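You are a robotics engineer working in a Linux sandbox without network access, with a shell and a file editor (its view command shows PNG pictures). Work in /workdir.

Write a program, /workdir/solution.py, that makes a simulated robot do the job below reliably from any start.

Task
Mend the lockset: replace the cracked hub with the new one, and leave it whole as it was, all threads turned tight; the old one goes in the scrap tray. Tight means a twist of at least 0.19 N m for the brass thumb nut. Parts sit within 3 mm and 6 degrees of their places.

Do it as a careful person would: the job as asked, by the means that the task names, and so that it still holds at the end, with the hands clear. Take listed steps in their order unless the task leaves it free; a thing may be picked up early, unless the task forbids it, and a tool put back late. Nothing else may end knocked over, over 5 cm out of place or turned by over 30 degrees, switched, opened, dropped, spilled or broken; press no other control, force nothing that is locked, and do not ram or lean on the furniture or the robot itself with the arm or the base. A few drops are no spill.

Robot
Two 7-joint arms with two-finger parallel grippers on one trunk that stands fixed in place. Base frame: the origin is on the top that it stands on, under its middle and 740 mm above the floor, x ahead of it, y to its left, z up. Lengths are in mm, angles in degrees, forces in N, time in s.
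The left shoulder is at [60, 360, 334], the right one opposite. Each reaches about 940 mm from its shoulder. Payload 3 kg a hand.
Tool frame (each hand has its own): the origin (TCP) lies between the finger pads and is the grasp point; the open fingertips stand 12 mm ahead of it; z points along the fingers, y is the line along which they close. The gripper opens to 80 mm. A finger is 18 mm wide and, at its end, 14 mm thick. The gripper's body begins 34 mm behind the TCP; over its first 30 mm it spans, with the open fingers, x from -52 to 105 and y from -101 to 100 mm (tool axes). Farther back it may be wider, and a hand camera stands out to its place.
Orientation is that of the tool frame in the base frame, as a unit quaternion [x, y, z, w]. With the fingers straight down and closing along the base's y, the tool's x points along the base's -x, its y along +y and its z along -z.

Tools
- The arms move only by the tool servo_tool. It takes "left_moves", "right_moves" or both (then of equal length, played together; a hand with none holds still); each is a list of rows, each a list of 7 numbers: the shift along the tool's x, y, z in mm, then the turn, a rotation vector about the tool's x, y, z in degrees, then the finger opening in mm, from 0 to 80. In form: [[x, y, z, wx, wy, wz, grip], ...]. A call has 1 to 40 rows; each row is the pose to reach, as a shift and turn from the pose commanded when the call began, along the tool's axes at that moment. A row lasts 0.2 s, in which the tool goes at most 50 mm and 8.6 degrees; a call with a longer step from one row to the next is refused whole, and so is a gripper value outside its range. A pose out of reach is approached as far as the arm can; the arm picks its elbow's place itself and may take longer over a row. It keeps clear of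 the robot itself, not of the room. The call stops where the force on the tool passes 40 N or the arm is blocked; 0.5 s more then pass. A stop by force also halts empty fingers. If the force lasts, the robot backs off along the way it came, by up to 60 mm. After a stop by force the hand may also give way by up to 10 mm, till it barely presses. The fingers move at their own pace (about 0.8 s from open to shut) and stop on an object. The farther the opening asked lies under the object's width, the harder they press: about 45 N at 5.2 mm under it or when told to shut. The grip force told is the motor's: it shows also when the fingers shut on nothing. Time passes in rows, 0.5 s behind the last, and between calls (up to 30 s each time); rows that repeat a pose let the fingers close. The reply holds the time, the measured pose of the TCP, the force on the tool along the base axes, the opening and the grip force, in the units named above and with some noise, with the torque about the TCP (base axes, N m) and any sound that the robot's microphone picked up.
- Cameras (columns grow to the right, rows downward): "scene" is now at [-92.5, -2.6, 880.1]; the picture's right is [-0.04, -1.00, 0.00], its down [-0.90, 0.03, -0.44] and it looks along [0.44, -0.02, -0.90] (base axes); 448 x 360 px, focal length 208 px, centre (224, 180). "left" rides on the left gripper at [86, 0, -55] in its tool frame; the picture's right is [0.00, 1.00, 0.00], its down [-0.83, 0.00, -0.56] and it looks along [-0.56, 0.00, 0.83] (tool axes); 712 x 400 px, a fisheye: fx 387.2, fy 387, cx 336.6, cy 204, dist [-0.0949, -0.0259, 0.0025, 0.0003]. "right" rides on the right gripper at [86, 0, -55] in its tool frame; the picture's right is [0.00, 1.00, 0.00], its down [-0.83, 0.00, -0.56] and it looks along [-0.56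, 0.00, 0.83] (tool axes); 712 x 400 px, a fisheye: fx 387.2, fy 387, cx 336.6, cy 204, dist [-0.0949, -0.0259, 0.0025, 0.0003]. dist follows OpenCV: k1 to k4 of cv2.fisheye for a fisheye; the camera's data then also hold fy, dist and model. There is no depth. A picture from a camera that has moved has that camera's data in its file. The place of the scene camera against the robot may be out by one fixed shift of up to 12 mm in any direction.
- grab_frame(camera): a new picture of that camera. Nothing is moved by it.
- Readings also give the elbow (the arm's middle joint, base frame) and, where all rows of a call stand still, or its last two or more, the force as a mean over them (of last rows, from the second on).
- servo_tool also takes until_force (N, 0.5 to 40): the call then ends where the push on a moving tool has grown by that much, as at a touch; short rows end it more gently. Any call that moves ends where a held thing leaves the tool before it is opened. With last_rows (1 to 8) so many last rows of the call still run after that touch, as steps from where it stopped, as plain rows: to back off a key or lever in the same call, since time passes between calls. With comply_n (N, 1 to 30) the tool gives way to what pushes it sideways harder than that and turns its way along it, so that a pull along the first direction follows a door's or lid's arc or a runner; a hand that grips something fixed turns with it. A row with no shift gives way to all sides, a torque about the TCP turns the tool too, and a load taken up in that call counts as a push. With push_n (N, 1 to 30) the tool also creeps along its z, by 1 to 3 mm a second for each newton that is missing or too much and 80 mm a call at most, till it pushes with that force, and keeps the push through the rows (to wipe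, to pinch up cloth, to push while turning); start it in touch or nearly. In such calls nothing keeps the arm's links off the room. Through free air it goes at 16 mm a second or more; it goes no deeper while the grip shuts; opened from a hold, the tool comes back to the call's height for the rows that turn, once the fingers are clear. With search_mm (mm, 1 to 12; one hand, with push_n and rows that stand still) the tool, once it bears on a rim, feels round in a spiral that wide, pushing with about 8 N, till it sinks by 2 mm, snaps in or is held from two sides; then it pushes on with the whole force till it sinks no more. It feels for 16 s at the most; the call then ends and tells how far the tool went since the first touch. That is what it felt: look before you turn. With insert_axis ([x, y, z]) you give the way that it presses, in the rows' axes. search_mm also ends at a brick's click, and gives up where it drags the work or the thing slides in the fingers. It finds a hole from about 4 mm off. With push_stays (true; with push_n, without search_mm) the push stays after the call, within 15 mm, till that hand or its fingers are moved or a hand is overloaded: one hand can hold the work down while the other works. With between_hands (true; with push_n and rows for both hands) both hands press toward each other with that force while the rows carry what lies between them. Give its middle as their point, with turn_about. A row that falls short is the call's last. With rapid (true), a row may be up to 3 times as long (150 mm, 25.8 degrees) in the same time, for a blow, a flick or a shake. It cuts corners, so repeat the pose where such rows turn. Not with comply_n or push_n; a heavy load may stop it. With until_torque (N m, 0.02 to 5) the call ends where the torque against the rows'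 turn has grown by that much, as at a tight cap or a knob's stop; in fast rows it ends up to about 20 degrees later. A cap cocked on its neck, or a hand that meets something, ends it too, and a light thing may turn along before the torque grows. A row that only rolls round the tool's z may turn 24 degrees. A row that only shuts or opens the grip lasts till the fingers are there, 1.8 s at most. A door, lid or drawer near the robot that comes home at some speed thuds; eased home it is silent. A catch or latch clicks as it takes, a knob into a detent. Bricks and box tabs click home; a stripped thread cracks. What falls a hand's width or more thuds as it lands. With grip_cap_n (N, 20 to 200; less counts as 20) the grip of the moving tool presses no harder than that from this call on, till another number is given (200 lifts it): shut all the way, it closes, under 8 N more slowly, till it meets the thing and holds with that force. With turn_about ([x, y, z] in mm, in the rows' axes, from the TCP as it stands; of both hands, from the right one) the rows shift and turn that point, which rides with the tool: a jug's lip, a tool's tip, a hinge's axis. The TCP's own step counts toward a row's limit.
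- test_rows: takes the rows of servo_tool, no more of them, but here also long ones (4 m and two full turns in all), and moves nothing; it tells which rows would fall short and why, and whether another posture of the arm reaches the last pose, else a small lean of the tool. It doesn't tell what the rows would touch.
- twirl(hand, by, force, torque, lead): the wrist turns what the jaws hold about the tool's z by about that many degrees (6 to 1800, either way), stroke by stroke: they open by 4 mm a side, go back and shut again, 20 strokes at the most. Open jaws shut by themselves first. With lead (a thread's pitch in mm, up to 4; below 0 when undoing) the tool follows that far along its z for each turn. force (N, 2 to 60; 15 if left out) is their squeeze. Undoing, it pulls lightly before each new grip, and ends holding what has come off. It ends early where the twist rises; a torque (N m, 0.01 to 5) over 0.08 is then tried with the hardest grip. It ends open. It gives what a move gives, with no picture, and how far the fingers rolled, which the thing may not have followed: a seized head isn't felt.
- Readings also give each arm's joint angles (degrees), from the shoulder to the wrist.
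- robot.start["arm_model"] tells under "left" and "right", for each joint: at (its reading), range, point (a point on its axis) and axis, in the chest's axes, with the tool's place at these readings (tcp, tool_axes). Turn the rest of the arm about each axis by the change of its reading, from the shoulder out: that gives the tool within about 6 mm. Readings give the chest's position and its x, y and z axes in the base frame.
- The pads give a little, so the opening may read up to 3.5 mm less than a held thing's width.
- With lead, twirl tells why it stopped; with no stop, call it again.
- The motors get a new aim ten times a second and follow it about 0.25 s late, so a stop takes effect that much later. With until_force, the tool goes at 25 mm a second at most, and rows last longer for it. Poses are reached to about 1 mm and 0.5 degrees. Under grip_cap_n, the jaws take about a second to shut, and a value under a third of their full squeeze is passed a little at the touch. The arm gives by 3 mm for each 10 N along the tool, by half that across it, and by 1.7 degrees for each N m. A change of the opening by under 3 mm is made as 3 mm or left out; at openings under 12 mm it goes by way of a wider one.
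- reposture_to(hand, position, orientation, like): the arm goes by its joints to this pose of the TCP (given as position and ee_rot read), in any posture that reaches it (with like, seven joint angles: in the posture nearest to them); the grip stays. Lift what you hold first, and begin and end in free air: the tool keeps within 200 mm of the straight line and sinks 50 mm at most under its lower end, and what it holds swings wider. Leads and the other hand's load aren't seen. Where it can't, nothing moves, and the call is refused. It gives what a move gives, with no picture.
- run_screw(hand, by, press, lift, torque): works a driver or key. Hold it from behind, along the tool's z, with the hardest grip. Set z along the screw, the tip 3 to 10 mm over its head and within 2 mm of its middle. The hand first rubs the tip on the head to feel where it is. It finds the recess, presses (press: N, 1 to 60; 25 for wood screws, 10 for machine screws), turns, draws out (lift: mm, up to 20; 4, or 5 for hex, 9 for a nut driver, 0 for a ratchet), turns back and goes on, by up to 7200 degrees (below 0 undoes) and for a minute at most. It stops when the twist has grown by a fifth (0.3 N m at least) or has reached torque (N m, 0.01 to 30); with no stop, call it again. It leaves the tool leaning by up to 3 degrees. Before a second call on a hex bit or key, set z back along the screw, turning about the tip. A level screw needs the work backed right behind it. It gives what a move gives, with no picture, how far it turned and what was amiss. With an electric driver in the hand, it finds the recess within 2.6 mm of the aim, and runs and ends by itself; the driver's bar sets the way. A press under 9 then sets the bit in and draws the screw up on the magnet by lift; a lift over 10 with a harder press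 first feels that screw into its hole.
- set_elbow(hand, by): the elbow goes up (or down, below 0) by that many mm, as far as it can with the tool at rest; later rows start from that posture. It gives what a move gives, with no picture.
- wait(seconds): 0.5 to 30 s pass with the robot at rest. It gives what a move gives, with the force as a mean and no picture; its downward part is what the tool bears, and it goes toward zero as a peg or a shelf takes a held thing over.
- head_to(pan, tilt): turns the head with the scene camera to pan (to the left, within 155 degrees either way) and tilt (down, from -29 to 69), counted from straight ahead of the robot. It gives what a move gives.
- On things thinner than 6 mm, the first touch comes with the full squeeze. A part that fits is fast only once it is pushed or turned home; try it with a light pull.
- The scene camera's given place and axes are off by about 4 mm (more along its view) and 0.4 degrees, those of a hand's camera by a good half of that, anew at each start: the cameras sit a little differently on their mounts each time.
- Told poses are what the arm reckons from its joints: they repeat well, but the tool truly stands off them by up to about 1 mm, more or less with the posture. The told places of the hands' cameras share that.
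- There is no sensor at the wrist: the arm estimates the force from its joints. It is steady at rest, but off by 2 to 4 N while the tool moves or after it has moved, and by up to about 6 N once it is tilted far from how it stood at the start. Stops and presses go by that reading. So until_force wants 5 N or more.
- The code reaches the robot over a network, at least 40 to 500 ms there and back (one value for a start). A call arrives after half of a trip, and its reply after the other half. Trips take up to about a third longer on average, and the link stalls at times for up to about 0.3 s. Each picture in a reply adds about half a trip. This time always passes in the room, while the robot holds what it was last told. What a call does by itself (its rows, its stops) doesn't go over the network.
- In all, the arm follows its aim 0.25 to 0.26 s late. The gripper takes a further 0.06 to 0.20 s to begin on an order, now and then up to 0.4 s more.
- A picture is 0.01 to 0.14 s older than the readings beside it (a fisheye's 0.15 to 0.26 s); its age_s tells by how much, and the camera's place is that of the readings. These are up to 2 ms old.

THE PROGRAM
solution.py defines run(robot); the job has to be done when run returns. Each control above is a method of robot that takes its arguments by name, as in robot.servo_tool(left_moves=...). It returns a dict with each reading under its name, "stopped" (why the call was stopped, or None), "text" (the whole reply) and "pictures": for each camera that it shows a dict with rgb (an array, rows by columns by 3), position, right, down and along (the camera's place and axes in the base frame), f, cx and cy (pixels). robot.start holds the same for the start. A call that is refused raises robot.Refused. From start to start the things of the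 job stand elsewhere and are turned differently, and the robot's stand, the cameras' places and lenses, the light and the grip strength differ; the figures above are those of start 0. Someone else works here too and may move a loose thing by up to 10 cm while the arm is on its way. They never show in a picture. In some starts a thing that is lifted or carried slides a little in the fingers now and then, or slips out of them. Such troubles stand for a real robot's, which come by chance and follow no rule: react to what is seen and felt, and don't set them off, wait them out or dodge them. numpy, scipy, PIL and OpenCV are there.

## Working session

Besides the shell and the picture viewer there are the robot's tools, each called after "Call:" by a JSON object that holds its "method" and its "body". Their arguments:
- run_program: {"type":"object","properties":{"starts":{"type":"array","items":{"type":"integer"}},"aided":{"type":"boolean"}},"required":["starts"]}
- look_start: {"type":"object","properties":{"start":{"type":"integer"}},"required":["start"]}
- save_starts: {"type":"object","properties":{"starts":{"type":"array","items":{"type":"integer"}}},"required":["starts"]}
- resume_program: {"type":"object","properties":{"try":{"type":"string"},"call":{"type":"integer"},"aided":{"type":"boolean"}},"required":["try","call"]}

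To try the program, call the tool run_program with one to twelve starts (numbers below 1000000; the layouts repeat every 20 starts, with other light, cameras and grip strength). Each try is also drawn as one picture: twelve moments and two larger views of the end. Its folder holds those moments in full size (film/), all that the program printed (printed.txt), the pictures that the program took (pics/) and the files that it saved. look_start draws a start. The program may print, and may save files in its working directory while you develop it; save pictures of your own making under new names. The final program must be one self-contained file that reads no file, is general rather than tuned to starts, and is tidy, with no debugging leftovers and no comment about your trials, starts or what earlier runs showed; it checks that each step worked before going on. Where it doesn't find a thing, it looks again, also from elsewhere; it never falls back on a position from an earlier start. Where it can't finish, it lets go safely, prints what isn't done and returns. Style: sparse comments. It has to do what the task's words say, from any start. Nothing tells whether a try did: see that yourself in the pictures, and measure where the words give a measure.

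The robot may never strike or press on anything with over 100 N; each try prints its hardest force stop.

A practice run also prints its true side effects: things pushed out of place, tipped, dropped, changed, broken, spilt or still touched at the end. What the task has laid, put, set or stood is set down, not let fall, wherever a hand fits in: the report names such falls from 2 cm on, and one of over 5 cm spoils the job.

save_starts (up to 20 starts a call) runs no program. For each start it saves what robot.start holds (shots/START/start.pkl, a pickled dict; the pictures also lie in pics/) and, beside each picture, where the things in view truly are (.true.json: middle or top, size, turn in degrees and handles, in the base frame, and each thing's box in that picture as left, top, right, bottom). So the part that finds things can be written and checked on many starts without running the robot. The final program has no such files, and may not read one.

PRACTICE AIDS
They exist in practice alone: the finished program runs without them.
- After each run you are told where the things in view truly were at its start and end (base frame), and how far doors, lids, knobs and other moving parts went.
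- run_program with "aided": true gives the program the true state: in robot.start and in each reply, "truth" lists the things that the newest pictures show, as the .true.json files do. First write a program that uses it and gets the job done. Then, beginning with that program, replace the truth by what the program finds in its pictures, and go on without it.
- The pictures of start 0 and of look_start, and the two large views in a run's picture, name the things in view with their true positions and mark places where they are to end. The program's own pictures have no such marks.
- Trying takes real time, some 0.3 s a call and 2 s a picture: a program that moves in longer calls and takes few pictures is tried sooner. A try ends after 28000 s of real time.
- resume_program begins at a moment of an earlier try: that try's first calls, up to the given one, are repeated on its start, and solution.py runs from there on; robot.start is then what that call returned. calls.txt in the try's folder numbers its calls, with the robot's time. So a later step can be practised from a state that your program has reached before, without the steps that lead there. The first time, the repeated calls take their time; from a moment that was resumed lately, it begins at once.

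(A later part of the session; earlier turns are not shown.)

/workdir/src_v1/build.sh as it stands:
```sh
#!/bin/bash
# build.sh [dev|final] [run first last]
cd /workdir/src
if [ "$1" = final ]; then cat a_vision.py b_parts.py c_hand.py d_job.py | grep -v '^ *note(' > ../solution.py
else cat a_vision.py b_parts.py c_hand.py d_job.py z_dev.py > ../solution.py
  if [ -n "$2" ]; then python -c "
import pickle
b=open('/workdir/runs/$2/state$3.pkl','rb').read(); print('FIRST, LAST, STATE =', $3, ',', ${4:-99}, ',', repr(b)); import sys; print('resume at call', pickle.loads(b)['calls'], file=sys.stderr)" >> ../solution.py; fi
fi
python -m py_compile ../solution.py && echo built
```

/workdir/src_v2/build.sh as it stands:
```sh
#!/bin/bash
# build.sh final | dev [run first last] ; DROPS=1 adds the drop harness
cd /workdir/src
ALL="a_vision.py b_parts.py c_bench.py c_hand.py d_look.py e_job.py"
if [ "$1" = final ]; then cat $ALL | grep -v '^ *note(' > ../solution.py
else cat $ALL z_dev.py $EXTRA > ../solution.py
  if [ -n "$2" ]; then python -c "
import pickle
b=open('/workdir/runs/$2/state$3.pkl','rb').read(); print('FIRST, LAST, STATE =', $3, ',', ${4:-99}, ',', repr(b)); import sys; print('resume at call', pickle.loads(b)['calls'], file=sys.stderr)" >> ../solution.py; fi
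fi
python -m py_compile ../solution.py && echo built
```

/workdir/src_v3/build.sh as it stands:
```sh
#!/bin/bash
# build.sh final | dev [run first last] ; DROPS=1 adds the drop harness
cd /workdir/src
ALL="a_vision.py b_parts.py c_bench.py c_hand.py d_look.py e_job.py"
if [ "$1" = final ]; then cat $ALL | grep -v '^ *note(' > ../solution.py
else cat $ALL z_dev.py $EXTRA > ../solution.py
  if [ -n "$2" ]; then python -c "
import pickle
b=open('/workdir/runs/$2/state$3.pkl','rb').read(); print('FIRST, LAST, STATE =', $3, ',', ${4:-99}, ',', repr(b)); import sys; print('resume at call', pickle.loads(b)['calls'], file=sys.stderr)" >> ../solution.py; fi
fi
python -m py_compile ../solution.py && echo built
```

```bash
cd /workdir; ls runs | tail -20; wc -l src/*.py; cat src/build.sh
```

```text
028_start28
029_start28
030_start32
030_start33
030_start34
030_start35
030_start36
030_start37
030_start38
030_start39
030_start40
030_start41
031_start42
031_start43
031_start44
031_start45
031_start46
031_start47
031_start48
031_start49
  353 src/a_vision.py
  137 src/b_parts.py
  198 src/c_bench.py
  207 src/c_hand.py
  266 src/d_look.py
  363 src/e_job.py
    3 src/x_cfg.py
   24 src/x_drop.py
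   14 src/x_palm.py
   77 src/z_dev.py
 1642 total
#!/bin/bash
# build.sh final | dev [RUN/pklname:FIRST:LAST ...] ; EXTRA="x_drop.py x_cfg.py" adds the drop harness
cd /workdir/src
ALL="a_vision.py b_parts.py c_bench.py c_hand.py d_look.py e_job.py"
if [ "$1" = final ]; then cat $ALL | grep -v '^ *note(' > ../solution.py
else cat $ALL z_dev.py $EXTRA > ../solution.py; shift
  if [ -n "$1" ]; then python - "$@" >> ../solution.py <<'P'
import pickle,sys
out=[]
for a in sys.argv[1:]:
    f,first,last=a.split(':'); b=open(f'/workdir/runs/{f}.pkl','rb').read(); out.append((int(first),int(last),b))
    print(f,'resume at call', pickle.loads(b)['calls'], file=sys.stderr)
print('\nSTATES =',repr(out))
P
  fi
fi
python -m py_compile ../solution.py && echo built
```

```bash
cd /workdir; cat src/e_job.py
```

```text
class Job(Lookout):
    def __init__(self, robot):
        super().__init__(robot)
        self.tried = []

    def steps(self):
        bench = self.bench
        outer = bench.rose, *bench.nuts, bench.cover, bench.lever
        return [('find the lock', self.find_lock),
                ('take the knob off', self.strip, bench.knob),
                ('find the new hub and the tray', self.survey),
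                *((f'take the {part.name} off', self.strip, part) for part in outer),
                ('scrap the cracked hub', self.scrap),
                *((f'fit the {part.name}', self.fit, part) for part in (bench.new_hub, bench.lever, bench.cover)),
                *((what, step, nut) for nut in bench.nuts
                  for what, step in (('put a nut on', self.fit), ('tighten it', self.tighten))),
                *((f'fit the {part.name}', self.fit, part) for part in (bench.rose, bench.knob))]

    # Picking up

    def close_on(self, hand, part, goal, width, gap):
        """Shut the fingers on a part, and return how far from the goal they hold it."""
        hand.opening = gap
        hand.travel(goal)
        for above in (20, 17):
            hand.move(goal + pose(z=above))
        if not hand.glide(goal[2], 10) or hand.pose[2] < goal[2] + 2:
            hand.grip(0)
        if abs(hand.width - width) > 2.5:
            part.place = 'astray'
            raise Failed(f'the fingers did not get at the {part.name}')
        x, _, z = carried(goal[:3], inverse(hand.pose))
        return pose(x, 0, z)

    def grasp(self, hand, part):
        hand.opening = part.gap
        self.locate(hand, part)
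        goal = self.over(hand, part, part.pose)
        if part.symmetry < 360:
            part.pose = pose(*part.pose[:3], goal[3] - part.over[3])
        return compose(self.close_on(hand, part, goal, part.width, part.gap), compose(inverse(goal), part.pose))

    def draw_out(self, hand):
        part, z = hand.load, hand.pose[2]
        if hand.glide(z + part.depth + 3, 20):
            hand.glide(z, 10)
            hand.release('astray')
            raise Failed(f'the {part.name} does not come free')

    def pick(self, hand, part):
        hold = self.grasp(hand, part)
        if part in self.bench.nuts and part.place == 'lock':
            self.unscrew(hand, part)
            hold = inverse(part.over)
        hand.take(part, hold)
        self.draw_out(hand)

    def unscrew(self, hand, nut):
        left = 360 * (nut.seat[2] + THREAD - 0.6 - nut.pose[2]) / PITCH
        while left > 0:
            stroke = hand.room(1)
            hand.roll(stroke, 0, PITCH)
            hand.roll(-hand.room(-1), nut.gap)
            left -= stroke
        hand.twirl(by=-900, lead=-PITCH)
        hand.opening = 0
        if abs(hand.width - nut.width) > 2.5:
            nut.place = 'astray'
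            raise Failed('the nut has not come off its stud')

    def landings(self, hand, part, hold):
        """How a held part can be set on a level top, the best first: its own lean then, and the hand's."""
        up = axes_of(hold)[:, 2]
        askew = np.degrees(np.arctan2(up[0], up[2]))
        on_end = part.period == 360 and abs(axes_of(hold)[1, 1]) < 0.7
        leans = [lean for lean in part.landings if lean <= part.rocks or not on_end] + [abs(askew)]
        ways = [(lean, np.copysign(lean, askew) - askew) for lean in leans]
        for lean, turn in ways if abs(up[1]) < 0.5 else [(180, turn) for turn in (0, -20, 20, -40, 40)]:
            attitude = leaning(turn)
            lowest = carried(hand.shape(0), attitude)[:, 2].min()
            if abs(turn) < 58 and lowest > part.foot(compose(attitude, hold))[2] - 2.5:
                yield lean, attitude

    def pinches(self, part):
        """The pinches on a part that close nearly level, set level, with the pose into which they squeeze the part."""
        for pinch, width, play in part.pinches:
            pinch = compose(part.pose, pinch)
            axis, contact = axes_of(pinch)[:, 1], carried(block((0,), (0,), (-play, 0, play)), pinch)
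            slope, level = np.degrees(np.arcsin(np.clip(axis[2], -1, 1))), pose(*pinch[:3], bearing(0, 0, axis) - 90)
            if abs(slope) < 35:
                squeezed = compose(compose(level, rolled(-slope)), compose(inverse(level), part.pose))
                for turn in (0, 180):
                    yield level + pose(yaw=turn), abs(slope), contact, squeezed, width

    def ways_to_grip(self, hand, part):
        """Grips on a part that lies anyhow; first the firm ones that stand it up with little lean."""
        relief, ways = self.bench.relief(), []
        for pinch, lean, aside in product(self.pinches(part), np.arange(-45, 53, 7.5), (0, -4, 4)):
            level, slope, contact, squeezed, width = pinch
            goal = compose(compose(level, leaning(lean)), pose(aside, 0, 5))
            for spare, margin in ((16, 5), (10, 3), (5, 0)) if hand.can_lean(goal) else ():
                opening = min(width + spare, 80)
                fingers = np.vstack([hand.shape(opening), hand.shape(opening + margin)])
                lift = max(1 - relief.clearance(carried(fingers, goal)), 0)
                lifted = goal + pose(z=lift)
                x, _, z = carried(contact, inverse(lifted)).T
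                if any((np.abs(x) < 6.5) & (z > -10)):
                    hold = compose(inverse(lifted), squeezed)
                    landing, attitude = next(self.landings(hand, part, hold), (180, goal))
                    cost = (max(abs(lean), tilt(attitude)) + tilt(hold) / 4 + 3 * lift + 2 * slope + abs(aside) / 2
                            + abs(wrap(goal[3] - self.facing(hand, part))) / 20 + 100 / spare
                            + 20 * (width != part.width) + part.bother(landing))
                    ways.append((cost, lifted, hold, width, opening))
                    if lift < 3:
                        break
        return [way[1:] for way in sorted(ways, key=lambda way: way[0])]

    def fetch(self, part):
        """Pick up a part that lies anyhow, with a grip that has not failed on it yet."""
        bench, usual = self.bench, self.usual(part)
        if part is bench.knob:
            bench.stand.pose = self.find(usual, bench.stand, bench.stand.pose)
        for hand in (usual, self.other(usual)):
            for goal, hold, width, gap in self.ways_to_grip(hand, part)[:60]:
                untried = all(np.abs(wrap(goal - other)).max() > 5 for other in self.tried)
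                if untried and self.use(hand).can_go(goal):
                    note('fetch', hand.side, goal, width, gap)
                    self.tried.append(goal)
                    hand.take(part, compose(self.close_on(hand, part, goal, width, gap), hold))
                    self.tried.clear()
                    self.draw_out(hand)
                    return True
        return False

    # Setting down

    def placing(self, hand, target):
        """The upright hand's pose that brings its load to the target."""
        yaw, best = compose(target, inverse(hand.hold))[3], self.facing(hand, hand.load)
        turn = best + wrap(yaw - best, hand.load.symmetry) - yaw
        return upright(compose(target + pose(yaw=turn), inverse(hand.hold)))

    def lower_onto(self, hand, goal):
        """Lower the load until it touches, and tell whether that was at the goal's height."""
        hand.travel(goal)
        touched = hand.glide(goal[2] - 14, 9, creep=19)
        note('touch', hand.pose - goal)
        return touched and hand.pose[2] < goal[2] + 9

    def ways_down(self, hand, blocked):
        """Hand poses that set the load down, with its place then. Where the hand can't lean far enough to stand it
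        upright, it is left to rock upright, or laid down to be gripped afresh."""
        bench, part = self.bench, hand.load
        spots = [bench.beside_lock(*spot)[:3] for spot in bench.free_spots(part, (hand, self.usual(part)), blocked)]
        relief, elbow_room = bench.relief(), turned([(30, 5), (55, 10), (80, 25), (110, 40), (150, 110)])
        roomy = sorted(spots, key=lambda p: abs(apart(p, hand.shoulder) - 520) / 15 - relief.clearance(elbow_room + p))
        spots = {'board': spots, 'astray': roomy,
                 'stand': [] if blocked or part is not bench.knob else [bench.stand.pose[:3] + [0, 0, 4]]}
        for lean, attitude in self.landings(hand, part, hand.hold):
            place = 'astray' if lean else 'stand' if part is bench.knob else 'board'
            points = np.vstack([hand.shape(part.gap)] + [carried(part.solid.cloud, hand.hold)] * (place != 'stand'))
            for spot, turn in product(spots[place][:4], sorted(range(-150, 181, 30), key=abs)):
                goal = compose(pose(yaw=self.facing(hand, part) + turn), attitude)
                goal += pose(*spot - part.foot(compose(goal, hand.hold)))
                if hand.can_lean(goal) and relief.clearance(carried(points, goal)) > -3:
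                    if tilt(goal) + tilt(hand.pose) < 10 or hand.can_go(goal):
                        yield goal, place

    def put_aside(self, hand):
        part, blocked = hand.load, []
        for _ in range(5):
            goal, place = next(self.ways_down(hand, blocked), (None, None))
            note('down', goal, place)
            if goal is None:
                break
            if place == 'stand' and tilt(goal) < 20:
                hand.travel(goal, rest=2)
                if not self.check_hold(hand):
                    continue
            down = self.lower_onto(hand, goal)
            if place == 'stand' and not down:
                hand.push(search_mm=7)
                down = hand.pose[2] < goal[2] + 9
            if down:
                hand.release(place)
                if place != 'astray':
                    part.pose = upright(part.pose, BOARD_TOP + 4 * (place == 'stand'))
                return
            blocked.append(part.foot(compose(goal, hand.hold)))
        raise Failed(f'there is no place to put the {part.name} down')

    def press_in(self, hand, goal, feels):
        """Lower the load into its seat, feeling for the way in where it catches."""
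        hand.settle(goal + pose(z=hand.load.depth))
        hand.glide(goal[2] - 6, 11)
        for options in feels:
            note('insert', hand.load.name, hand.pose - goal)
            if hand.pose[2] > goal[2] + 1.5:
                hand.push(**options)
        return hand.pose[2] < goal[2] + 1.5

    def insert(self, hand, seat):
        goal = self.placing(hand, seat)
        if self.press_in(hand, goal, ({}, {'search_mm': 2.5}, {'search_mm': 4})):
            return True
        # A knob that has fallen may stand with its square spindle at any turn; it goes in a little before it is square.
        for turn in sorted(range(-42, 43, 7), key=abs)[1:] if hand.load is self.bench.knob else ():
            if self.press_in(hand, goal + pose(yaw=turn), ({},)):
                hand.roll(3 * np.sign(turn), 0)
                return True
        return False

    # The steps

    def survey(self):
        bench = self.bench
        self.find_tray()
        if bench.new_hub.pose is None:
            bench.new_hub.pose, bench.new_hub.place = bench.beside_lock(0, -170) + pose(z=30), 'astray'
            self.recover()
        for part in (bench.cover, bench.lever, bench.rose, *bench.nuts):
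            part.spot = next(iter(bench.free_spots(part, (self.right,))), None)

    def strip(self, part):
        bench, hand = self.bench, self.use(self.usual(part))
        if part.place == 'lock':
            if part is bench.knob:
                guess = bench.beside_lock(100, 300) if bench.stand.pose is None else bench.stand.pose
                bench.stand.pose = self.find(hand, bench.stand, guess)
            self.pick(hand, part)
            self.put_aside(hand)

    def scrap(self):
        bench, hub = self.bench, self.bench.old_hub
        self.find_tray()
        if hub.place != 'tray':
            hand = self.use(self.right)
            self.pick(hand, hub)
            if not self.lower_onto(hand, self.placing(hand, pose(*bench.tray.pose[:3], bench.lock.pose[3]))):
                raise Failed('the cracked hub does not reach the floor of the tray')
            hand.release('tray')
            hub.pose = upright(hub.pose, bench.tray.pose[2])
            self.locate(hand, hub)
            self.find_tray()
        if not bench.in_tray(hub):
            hub.place = 'astray'
            raise Failed('the cracked hub is not in the tray')

    def fit(self, part):
        self.strip(part)
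        hand = self.use(self.usual(part))
        seat = self.seat_for(hand, part)
        self.pick(hand, part)
        # The hub goes in turned a little, so that its arm clears the latch.
        askew = pose(yaw=-5 if part is self.bench.new_hub else 0)
        hand.travel(self.placing(hand, upright(seat + askew, 75)), rest=2)
        # A part that looks slid is gripped afresh; if it then looks slid again, it is tried as it was gripped.
        held = hand.hold
        if not self.check_hold(hand):
            part.regripped = not part.regripped
            if part.regripped:
                raise Failed(f'the {part.name} has slid in the fingers')
            hand.hold = held
        if not self.insert(hand, seat + askew):
            self.draw_out(hand)
            raise Failed(f'the {part.name} does not go in')
        if askew[3]:
            hand.roll(-askew[3], 0)
        hand.release('lock')
        part.pose = seat
        self.confirm(hand, part)

    def tighten(self, nut):
        if nut.place != 'lock':
            self.fit(nut)
        hand = self.use(self.right)
        self.grasp(hand, nut)
        left = 360 * ((nut.pose[2] - nut.seat[2]) / PITCH - 1)
        while left > 30:
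            stroke = min(hand.room(-1), left)
            if hand.roll(-stroke, 0, PITCH, until_torque=0.35):
                break
            hand.roll(min(hand.room(1), left - stroke + 150), nut.gap)
            left -= stroke
        tight = any('torque asked' in hand.twirl(by=900, torque=0.28, lead=PITCH) for _ in range(3))
        hand.grip(nut.gap)
        self.gauge(hand, nut)
        if not tight or nut.pose[2] > nut.seat[2] + 1.5:
            raise Failed('the nut is not down tight')

    # When something has gone wrong

    def retrieve(self, part):
        """Find a part that has gone astray, and see to it that it stands where it can be picked up."""
        bench, usual = self.bench, self.usual(part)
        p = part.pose = self.seek(part)
        seat, level = bench.seat(part), tilt(p) < 6
        fingers = carried(usual.shape(part.gap), self.over(usual, part, upright(p, BOARD_TOP)))
        stands = level and abs(p[2] - BOARD_TOP) < 3 and usual.reaches(p) and bench.relief(part).clearance(fingers) > 0
        if level and apart(p, seat) < 4 and p[2] < seat[2] + part.depth:
            part.pose, part.place = upright(p, max(p[2], seat[2])), 'lock'
        elif level and part is bench.knob and 14.5 < p[2] < 20:
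            bench.stand.pose = upright(p, BOARD_TOP)
            part.pose, part.place = upright(p, BOARD_TOP + 4), 'stand'
        elif stands and part is not bench.knob:
            part.pose, part.place = upright(p, BOARD_TOP), 'board'
        elif self.fetch(part):
            self.clear(self.active)
            part.place = 'astray'
        elif part is bench.old_hub and bench.in_tray(part):
            part.place = 'tray'
        else:
            raise Failed(f'the {part.name} lies where the fingers do not get at it')

    def clear(self, hand):
        if hand.load:
            self.put_aside(hand)
        elif hand.opening == 0:
            hand.let_go()
        if hand.twisted:
            hand.unwind()

    def recover(self):
        """Get the hands empty and every part to a known place."""
        for hand in (self.left, self.right):
            self.clear(hand)
        for part in self.bench.parts:
            for _ in range(8):
                if part.place == 'astray':
                    self.retrieve(part)
            if part.place == 'astray':
                raise Failed(f'the {part.name} does not stay upright')

    def carry_out(self, step, *parts):
        for tries_left in range(7, -1, -1):
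            try:
                self.recover()
                return step(*parts)
            except (Failed, self.robot.Refused) as trouble:
                if not tries_left or isinstance(trouble, Lost):
                    raise
                print(f'Trying again: {trouble}.')

    def withdraw(self):
        for hand in (self.left, self.right):
            for action in (self.clear, Hand.unload, Hand.park):
                try:
                    action(hand)
                except Exception as trouble:
                    print(f'While withdrawing: {trouble}.')


def run(robot):
    job = Job(robot)
    steps = job.steps()
    try:
        while steps:
            job.carry_out(*steps[0][1:])
            steps.pop(0)
        print('The lock is mended.')
    except Exception as trouble:
        print(f'Stopped: {trouble}. Not done: {", ".join(step[0] for step in steps)}.')
    job.withdraw()
```

```bash
cd /workdir; cat src/d_look.py; cat src/c_bench.py
```

```text
class Lookout:
    """Finds and measures things with the hands' cameras."""

    def __init__(self, robot):
        self.robot, self.bench, self.active = robot, Bench(), None
        self.left, self.right = Hand(robot, self.bench, 'left', 0, 135), Hand(robot, self.bench, 'right', 90, 85)

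    def other(self, hand):
        return self.right if hand is self.left else self.left

    def usual(self, thing):
        return self.left if thing in (self.bench.knob, self.bench.stand) else self.right

    def use(self, hand):
        if hand is not self.active:
            self.other(hand).park()
            self.active = hand
        if not hand.calibrated:
            self.calibrate(hand)
        return hand

    def hand_at(self, point, thing, margin=0):
        hand = self.usual(thing)
        return self.use(hand if hand.reaches(point, margin) else self.other(hand))

    def facing(self, hand, thing):
        """The yaw at which a hand best works on a thing."""
        return self.bench.lock.pose[3] + (thing.over[3] or hand.home)

    def over(self, hand, thing, p):
        """The hand's pose for gripping a thing that stands at p, or for a close look at it."""
        goal, best = compose(p, thing.over), self.facing(hand, thing)
        return pose(*goal[:3], best + wrap(goal[3] - best, min(thing.symmetry, 180)))

    def look(self, hand, viewpoint):
        hand.approach(hand.within_reach(viewpoint), rest=2)
        return hand.look()

    def find_lock(self):
        self.right.park()
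        hand = self.active = self.left
        scene = View(self.robot.grab_frame(camera='scene')['pictures']['scene'])
        guesses = candidates(scene, whole_lock_outline, pose(400), 400, np.arange(0, 360, 10), 4.0, 1)
        for guess in guesses + [pose(350, y) for y in (100, 300, -100)]:
            view = self.look(hand, pose(*guess[:2], 300))
            found, share = matches(view, whole_lock_outline, guess, 130, np.arange(0, 360, 5), (5, 5, 5, 3, 0, 0))[0]
            note('lock', guess, found, share)
            if share > 0.45:
                self.bench.shift(upright(found, 0))
                return self.calibrate(hand)
        raise Failed('the lock is not to be seen')

    def calibrate(self, hand):
        """Work out how the hand's camera really sits, from several views of the closed lock."""
        lock, height = self.bench.lock.pose, max(hand.height + 15, 125)
        corners, views, marks = slab(50, 75, 43, 43, np.zeros(3), 2), [], []
        for ahead, aside, up, turn in ((0, 0, 70, 0), (0, -55, 0, 0), (0, 55, 0, 0), (-10, 0, 0, -60), (-10, 0, 0, 90)):
            view = self.look(hand, compose(pose(*lock[:2], height + up, hand.home + turn), pose(ahead, aside)))
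            found, share = matches(view, closed_lock_outline, lock, 25, (-4, 0, 4), (5, 5, 5, 3, 0.5, 0.5))[0]
            note('calib', found, share)
            if share > 0.35:
                views.append(view)
                marks.append(view.pixels(placed(corners, found)[:, :3]))
        if len(views) < 4:
            raise Failed(f'the {hand.side} camera does not show the lock clearly')

        def model(p, view):
            view.remount(p[6:])
            return seen_from(closed_lock_outline, p[:6], view.eye)

        def misfit(p):
            for view in views:
                view.remount(p[6:])
            points = placed(corners, p[:6])[:, :3]
            return np.r_[np.ravel([view.pixels(points) - uv for view, uv in zip(views, marks)]), 10 * p[[2, 4, 5]]]

        rough = least_squares(misfit, np.r_[lock, hand.mount], loss='soft_l1').x
        rough[2] = 0
        fitted, share = solve(views, model, rough, (3, 3, 0, 1, 0.1, 0.1, 3, 3, 3, 0.5, 0.5, 0.5))
        note('mount', rough, fitted, share)
        if share < 0.45:
            raise Failed(f'the views of the {hand.side} camera do not agree')
        self.bench.shift(upright(fitted))
        hand.mount, hand.calibrated = fitted[6:], True

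    def measure(self, hand, thing, guess, span=12, least=0.35):
        """A thing's pose from close above it, if it stands about where it is thought to."""
        turns = [0, 45, -45]
        for _ in range(5):
            view = self.look(hand, self.over(hand, thing, guess) + pose(yaw=turns[0]))
            found, share = thing.fits(view, guess, span, 10)[0]
            note('measure', thing.name, found, found - guess, share)
            if share > (least if apart(found, guess) < 3 else max(least, 0.5)):
                if apart(found, guess) < 5 and abs(found[3] - guess[3]) < 6:
                    return found
                guess = found
            elif turns.pop(0) < 0:
                break
        return None

    def overviews(self, thing, last):
        """Views with the points they look at: where the thing was, then all over the board from two sides."""
        board = sorted((self.bench.beside_lock(0, y) for y in (-250, 0, 250)), key=lambda p: apart(p, last))
        for point, turn in [(last, 0), (last, -70)] + [(point, turn) for turn in (0, 70) for point in board]:
            hand = self.hand_at(point, thing, -60)
            yield self.look(hand, compose(pose(*point[:2], 240, hand.home + turn), pose(-70))), point

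    def find(self, hand, thing, guess):
        """The pose of something that stays upright."""
        found = self.measure(self.use(hand), thing, guess)
        if found is not None:
            return found
        for view, point in self.overviews(thing, guess):
            found, share = thing.fits(view, pose(*point[:2], *guess[2:4]), 170, 30)[0]
            found = self.measure(self.use(hand), thing, found) if share > 0.45 else None
            if found is not None:
                return found
        raise Lost(f'the {thing.name} is not to be seen')

    def check_lock(self, hand):
        bench = self.bench
        bench.lock.outline = covered_lock_outline if bench.cover.place == 'lock' else open_lock_outline
        bench.shift(self.find(hand, bench.lock, bench.lock.pose))

    def find_tray(self):
        tray = self.bench.tray
        for view, point in self.overviews(tray, self.bench.beside_lock(0, -250) if tray.pose is None else tray.pose):
            found = tray_in(view, point, 260)
            note('tray', found)
            if found is not None:
                tray.pose = found
                return
        raise Lost('the scrap tray is not to be seen')

    def locate(self, hand, part):
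        found = self.measure(hand, part, part.pose)
        if found is None:
            if part.place == 'lock':
                self.check_lock(hand)
            part.place = 'astray'
            raise Failed(f'the {part.name} is not where it was')
        part.pose = found

    def seat_for(self, hand, part):
        """Where the part has to go, measured on what it goes onto."""
        bench = self.bench
        if part in (bench.new_hub, bench.lever, bench.cover):
            self.check_lock(hand)
            return bench.seat(part)
        seat = bench.seat(part)
        peg, z = (Thing('stud', stud_outline), 43) if part in bench.nuts else (Thing('hub', hub_top, 90), 16)
        found = self.measure(hand, peg, upright(seat, z), 6, 0.55)
        if found is None:
            self.check_lock(hand)
            raise Failed(f'the {peg.name} is not to be seen')
        return upright(found, seat[2] + (THREAD if part in bench.nuts else 0))

    def confirm(self, hand, part):
        found = self.measure(hand, part, part.pose, 5, 0.4)
        if found is None or apart(found, part.pose) > 2.2 or abs(found[3] - part.pose[3]) > 4:
            part.place = 'astray'
            raise Failed(f'the {part.name} does not sit as it should')
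        part.pose = found

    def gauge(self, hand, nut):
        """Measure how high a nut stands, from two sides."""
        views = [self.look(hand, self.over(hand, nut, nut.pose) + pose(yaw=turn)) for turn in (-50, 50)]
        starts = [upright(nut.pose, nut.seat[2] + z) for z in (0, 2, 4)]
        found, share = ranked(refine(views, nut.outline, p, (2, 2, 3, 0, 0, 0)) for p in starts)[0]
        note('gauge', found, share)
        if share < 0.4:
            nut.place = 'astray'
            raise Failed('the nut is not on its stud')
        nut.pose = found

    def check_hold(self, hand):
        """Measure how the part lies in the fingers, and tell whether it has stayed as it was gripped."""
        part, held, view = hand.load, hand.hold, hand.look().seen_in(hand.pose)
        outline = held_knob_outline if part is self.bench.knob else part.outline
        yaw = 1.5 if part.period else 0
        stayed, share = refine([view], outline, held, (1, 0.5, 0, yaw, 0, 0))
        slips = [pose(x, 0, z) + leaning(lean) for x in (-10, -5, 0, 5, 10) for z in (-6, 0) for lean in (-10, 0, 10)]
        slid, best = ranked(refine([view], outline, compose(slip, held), (3, 0.5, 2, yaw, 0, 3)) for slip in slips)[0]
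        points = outline((view.eye - held[:3]) @ axes_of(held))[:, :3]
        shift = np.linalg.norm(view.pixels(carried(points, slid)) - view.pixels(carried(points, held)), axis=1).mean()
        note('hold', part.name, stayed - held, share, slid - held, best, shift)
        if best > share + 0.1 and shift > 8:
            hand.hold = slid
            return False
        hand.hold = stayed
        return abs(stayed[0] - held[0]) < 1.8

    def seek(self, part):
        """Search for a part, however it lies."""
        last, best = part.pose, (None, 0.45)
        for guess in self.guesses(part, last):
            best = ranked([best, *self.inspect(part, guess, last)])[0]
            if best[1] > 0.58:
                break
        if best[0] is None:
            raise Lost(f'the {part.name} is not to be seen')
        return best[0]

    def guesses(self, part, last):
        """What to look at closely: the part's last place, then the clear sightings, then the doubtful ones."""
        if self.bench.relief(part).clearance(carried(part.solid.cloud, last)) < 4:
            yield last
        tried, doubtful = [], []
        for view, point in self.overviews(part, part.middle(last)):
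            for guess, share in self.sightings(part, view, point, tried)[:3]:
                if share < 0.65:
                    doubtful.append((guess, share))
                else:
                    tried.append(guess)
                    yield guess
        for guess, _ in ranked(doubtful):
            if part.elsewhere(guess, tried):
                tried.append(guess)
                yield guess

    def may_lie(self, part, p, views, relief):
        floating = relief.clearance(carried(part.solid.cloud, p)) > 16
        return not floating and any(self.bench.shown(part, p, view.eye) > 0.5 for view in views)

    def sightings(self, part, view, point, wrong):
        """Where a view from afar may show the part, on the board or on the lock; the likeliest first."""
        areas = (pose(*point[:2], BOARD_TOP), 190), *((upright(self.bench.lock.pose, z), 90) for z in (24, 44))
        slack = LOOSE if part is self.bench.cover else (4, 4, 0, 6, 0, 0)
        fits = [(compose(p, rest), share * part.likeness(compose(p, rest), view))
                for rest, outline, turns in part.lies() for centre, span in areas
                for p, share in matches(view, outline, centre, span, turns, slack)]
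        relief, kept = self.bench.relief(part), []
        for p, share in ranked(fits):
            new = part.elsewhere(p, wrong + [other for other, _ in kept])
            if share > 0.4 and new and self.may_lie(part, p, [view], relief):
                note('sighting', part.name, p, share)
                kept.append((p, share))
        return kept

    def inspect(self, part, guess, last):
        """Look closely from three sides, and return the poses in which the part may lie there, with their merits."""
        part.pose, middle = guess, part.middle(guess)
        hand = self.hand_at(middle, part)
        hand.opening = 80
        views = [self.look(hand, pose(*middle[:2], middle[2] + 60, hand.home + turn)) for turn in (0, -55, 55)]
        relief, fits = self.bench.relief(part), []
        standing, *lying = part.lies()
        for rest, outline, turns in [standing] + sorted(lying, key=lambda lie: tilt(compose(guess, inverse(lie[0])))):
            if any(merit > (0.7 if tilt(compose(guess, inverse(p))) < 30 else 0.85) for p, merit in fits):
                break
            starts = [p for k, view in enumerate(views) for z in range(3 * k, 60, 9)
                      for p in candidates(view, outline, pose(*middle[:2], z), 30, turns, 1.0, 2)]
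            starts.append(upright(compose(guess, inverse(rest))))
            rough = ranked(refine(views, outline, p, LOOSE, FAR) for p in starts)
            for start in islice((p for p, _ in rough if self.may_lie(part, compose(p, rest), views, relief)), 3):
                p, share = refine(views, outline, start, LOOSE)
                p = compose(p, rest)
                unrest = relief.unrest(carried(part.solid.cloud, p))
                likeness = max(part.likeness(p, view) for view in views)
                note('  lie', p, share, unrest, likeness)
                p = lever_way_up(p, views, last) if part is self.bench.lever else p
                fits.append((p, share * likeness - 0.025 * min(unrest, 4)))
        note('inspect', part.name, *max(fits, key=lambda fit: fit[1], default=()))
        return fits


# A pinch is a pose on a part whose y axis the fingers close along, the width there, and their play along its z.

def across(width, z, play):
    return [(pose(z=z, yaw=yaw), width, play) for yaw in range(0, 180, 10)]


def endwise(width, radius, z):
    return [(compose(compose(pose(z=z, yaw=yaw), rolled(90)), pose(z=radius)), width, 1) for yaw in range(0, 360, 30)]


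class Thing:
    """Something to be found: period is its outline's symmetry in degrees (0: round), over the hand's pose for it."""

    def __init__(self, name, outline=None, period=0, over=pose(), solid=None, at=None):
        self.name, self.outline, self.period, self.over, self.solid, self.pose = name, outline, period, over, solid, at
        self.symmetry = period or 1

    def fits(self, view, guess, span, swing):
        turns = np.arange(-swing, swing + 1, 5) if self.period else (0,)
        return matches(view, self.outline, guess, span, turns, (3, 3, 0, 3 if self.period else 0, 0, 0))


class Part(Thing):
    """A part of the lock. It has a seat into which it goes by depth, a width between the fingers and a gap for them,
    the room it needs on the board, leans at which it may come to lie, and the lean from which it still rocks upright.
    Its place is one of lock, hand, board, stand, tray and astray."""

    def __init__(self, name, outline, period, grip, solid, tint, seat, depth, width, gap, room, leans, rocks, pinches):
        super().__init__(name, outline, period, grip, solid, seat)
        self.tint, self.seat, self.depth, self.width, self.gap, self.room = tint, seat, depth, width, gap, room
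        self.leans, self.rocks, self.pinches = leans, rocks, pinches
        self.landings = (*np.linspace(0, rocks, 4), 90, 98, 106)
        self.place, self.spot, self.regripped = 'lock', None, False

    def middle(self, p):
        return carried(self.solid.middle, p)

    def foot(self, p):
        """The point under its middle at the height of its lowest point."""
        return np.r_[self.middle(p)[:2], carried(self.solid.points, p)[:, 2].min()]

    def elsewhere(self, p, others):
        return all(apart(self.middle(p), self.middle(other)) > 15 for other in others)

    def bother(self, lean):
        """What it costs to set it down at a lean: little if it rocks upright, much if it must be gripped afresh."""
        if lean <= self.rocks:
            return 0.6 * lean
        return 150 + lean / 3 if lean <= max(self.landings) else 300

    def core(self, p):
        middle = self.middle(p)
        return middle + 0.75 * (carried(self.solid.cloud[::5], p) - middle)

    def likeness(self, p, view):
        """1 where the view shows the part's colour at p, down to 0.5 where it shows none of it."""
        colours = view.colours(view.pixels(self.core(p))[None])[0]
        brass = (colours[:, 0] - colours[:, 2]) / (colours[:, 0] + colours[:, 2] + 15) > 0.32
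        light = colours.mean(1) / view.brightness
        alike = {'brass': brass, 'light': (light > 0.8) & ~brass, 'dark': (light < 1.1) & ~brass}[self.tint]
        return min(0.5 + alike.mean(), 1)

    def lies(self):
        """The ways in which it may lie: its pose on its foot, its outline then, and the turns that look different."""
        for lean in ((0, 0), *self.leans):
            rest = np.r_[0, 0, 0, 0, lean]
            rest = rest - pose(*self.foot(rest))
            outline = self.outline if tilt(rest) < 25 else self.solid.outline
            alike = not self.period and not 0 < tilt(rest) < 170
            turns = np.arange(0, 1 if alike else 360, 10 if self.solid is NUT else 6)
            yield rest, partial(seen_from, outline, rest), turns


class Relief:
    """The heights of everything round the lock, in cells of a millimetre."""

    def __init__(self, lock, things):
        self.origin = inverse(compose(lock, pose(-400, -600)))
        self.heights = np.zeros((800, 1200), np.float32)
        self.heights[:, :160] = 90  # the drop cloth
        for thing in things:
            for hull in thing.solid.hulls:
                self.add(hull, compose(self.origin, thing.pose))
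        self.heights = cv2.dilate(self.heights, np.ones((3, 3)))

    def cells(self, points):
        return tuple(np.clip(np.round(points[..., :2]).astype(int), 0, np.array(self.heights.shape) - 1).T)

    def add(self, hull, p):
        x, y, across, along = cv2.boundingRect(np.float32(carried(hull.points, p)[:, :2]))
        points = np.mgrid[x:x + across, y:y + along].reshape(2, -1).T
        normals = hull.equations[:, :3] @ axes_of(p).T + [0, 0, 1e-7]
        z = p[2] - (normals[:, :2] @ (points - p[:2]).T + hull.equations[:, 3:]) / normals[:, 2:]
        top, bottom = z[normals[:, 2] > 0].min(0), z[normals[:, 2] < 0].max(0)
        cells = self.cells(points)
        self.heights[cells] = np.maximum(self.heights[cells], np.where(top >= bottom, top, 0))

    def gaps(self, points):
        return points[:, 2] - self.heights[self.cells(carried(points, self.origin))]

    def clearance(self, points):
        return self.gaps(points).min()

    def unrest(self, points):
        """How far a body floats over the relief, or is sunk in it."""
        gaps = self.gaps(points)
        return max(gaps.min(), -gaps[points[:, 2] < points[:, 2].min() + 2].max(), 0)


class Bench:
    """What is on the work board, and where it was last seen."""

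    def __init__(self):
        anyhow = [(lean, 0) for lean in (30, 60, 90, 120, 150, 179)]
        self.lock = Thing('lock', whole_lock_outline, 360, pose(0, -15, 125, 90), CASE, pose())
        self.stand = Thing('stand', stand_outline, solid=STAND)
        self.tray = Thing('tray', solid=TRAY)
        self.knob = Part('knob', knob_outline, 0, pose(z=68.5), KNOB, 'light', seat=pose(*SPINDLE, 23.5), depth=30.5,
                         width=53, gap=76, room=(60, 60), leans=[(45, 0), (67, 0), (90, 0), (179, 0)], rocks=0,
                         pinches=across(53, 64, 3) + across(26.3, 34, 1) + endwise(26, 17, 67))
        self.knob.symmetry, self.knob.landings = 90, (0, 67, 80, 95, 105)
        self.rose = Part('rose', rose_outline, 0, pose(z=14, yaw=90), ROSE, 'brass', seat=pose(*SPINDLE, 43), depth=11,
                         width=45.2, gap=58, room=(48, 30), leans=anyhow, rocks=66,
                         pinches=across(45.2, 6, 2) + endwise(12.5, 15, 6.5))
        self.rose.landings = (0, 22, 44, 66, 90, 93, 96)
        self.nuts = [Part('nut', nut_outline, 0, pose(z=14.5, yaw=90), NUT, 'brass', seat=pose(*stud, 43), depth=7,
                          width=23.9, gap=33, room=(36, 24), leans=anyhow, rocks=33,
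                          pinches=across(23.9, 9, 3) + endwise(14, 3, 7)) for stud in STUDS]
        self.cover = Part('cover', cover_outline, 360, pose(0, 17, 17, 180), COVER, 'dark', seat=pose(z=40), depth=15,
                          width=17.8, gap=32, room=(58, 83), leans=[(0, 16), (0, -16), (12, 0), (-12, 0)], rocks=21,
                          pinches=[(pose(0, 17, 11), 17.8, 3), (pose(0, 17, 11, 90), 32, 3)])
        along = [(compose(pose(0, y, 6.3, 90), rolled(roll)), width, 4)
                 for y in (-25, -13, -37, -3, -50) for roll, width in ((0, 13.3), (90, 11.5))]
        self.lever = Part('lever', lever_outline, 360, pose(0, -13, 15, 90), LEVER, 'light', seat=pose(*PIVOT, 26),
                          depth=12.5, width=13.3, gap=22, room=(30, 44), leans=[(0, 90), (22, 0), (-22, 0), (0, 45)],
                          rocks=33, pinches=along + [(pose(0, -25.5, 6.3), 65, 3)])
        self.lever.landings += (114, 122)
        self.old_hub, self.new_hub = (
            Part(name, hub_outline, 180, pose(z=36, yaw=90), HUB, tint, seat=pose(*SPINDLE, 16), depth=9,
                 width=18.5, gap=32, room=(45, 45), leans=anyhow, rocks=21,
                 pinches=across(18.5, 30, 4) + across(18.5, 20, 4) + endwise(38, 4, 19))
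            for name, tint in (('cracked hub', 'dark'), ('new hub', 'brass')))
        self.new_hub.pose, self.new_hub.place = None, 'board'
        self.parts = [self.cover, self.lever, self.rose, *self.nuts, self.old_hub, self.new_hub, self.knob]

    def seat(self, part):
        return compose(self.lock.pose, part.seat)

    def beside_lock(self, x, y):
        return compose(self.lock.pose, pose(x, y, BOARD_TOP))

    def known(self, without=None):
        things = [self.lock, self.stand, self.tray] + [part for part in self.parts if part.place != 'hand']
        return [thing for thing in things if thing.pose is not None and thing is not without]

    def relief(self, without=None):
        return Relief(self.lock.pose, self.known(without))

    def shown(self, part, p, eye):
        """How much of a part at p would be in view, and not in or behind something else."""
        others, middle, points = self.known(part), part.middle(p), np.vstack([eye, part.core(p)])
        twins = [other.middle(other.pose) for other in others if other.solid is part.solid]
        if any(np.linalg.norm(twin - middle) < 12 for twin in twins):
            return 0
        local = [carried(points, inverse(other.pose)) for other in others]
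        return 1 - np.any([other.solid.hides(q[1:], q[0], 1.5) for other, q in zip(others, local)], 0).mean()

    def shift(self, lock):
        """Take a new pose of the lock, and with it of everything else on the board."""
        change = compose(lock, inverse(self.lock.pose))
        for thing in self.known():
            thing.pose = compose(change, thing.pose)

    def in_tray(self, part):
        x, y, z = carried(part.middle(part.pose), inverse(self.tray.pose))
        return abs(x) < 46 and abs(y) < 36 and z < 23

    def free_spots(self, part, hands, blocked=()):
        """Places beside the lock in the hands' reach, with room for the part: its own, then the nearest."""
        rooms = (self.lock, (66, 92)), (self.tray, (72, 72)), (self.stand, (60, 60))
        taken = [(thing.pose[:3], room) for thing, room in rooms if thing.pose is not None]
        for other in self.parts:
            if other is not part and other.place in ('board', 'astray') and other.pose is not None:
                taken.append((other.middle(other.pose), other.room))
            elif other is not part and other.spot is not None:
                taken.append((self.beside_lock(*other.spot)[:3], other.room))
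        taken += [(point, part.room) for point in blocked]
        taken = [(carried(point, inverse(self.lock.pose)), np.add(room, part.room)) for point, room in taken]
        grid, spots = sorted(product(range(-136, 121, 4), range(-320, 321, 8)), key=lambda p: np.hypot(*p)), []
        for spot in grid if part.spot is None else [part.spot] + grid:
            give = 5 * (spot is part.spot)
            if (all(abs(spot[0] - p[0]) + give >= room[0] or abs(spot[1] - p[1]) + give >= room[1] for p, room in taken)
                    and all(apart(spot, p) > 70 for p in spots)
                    and all(hand.reaches(self.beside_lock(*spot), 25 - give) for hand in hands)):
                spots.append(spot)
        return spots
```

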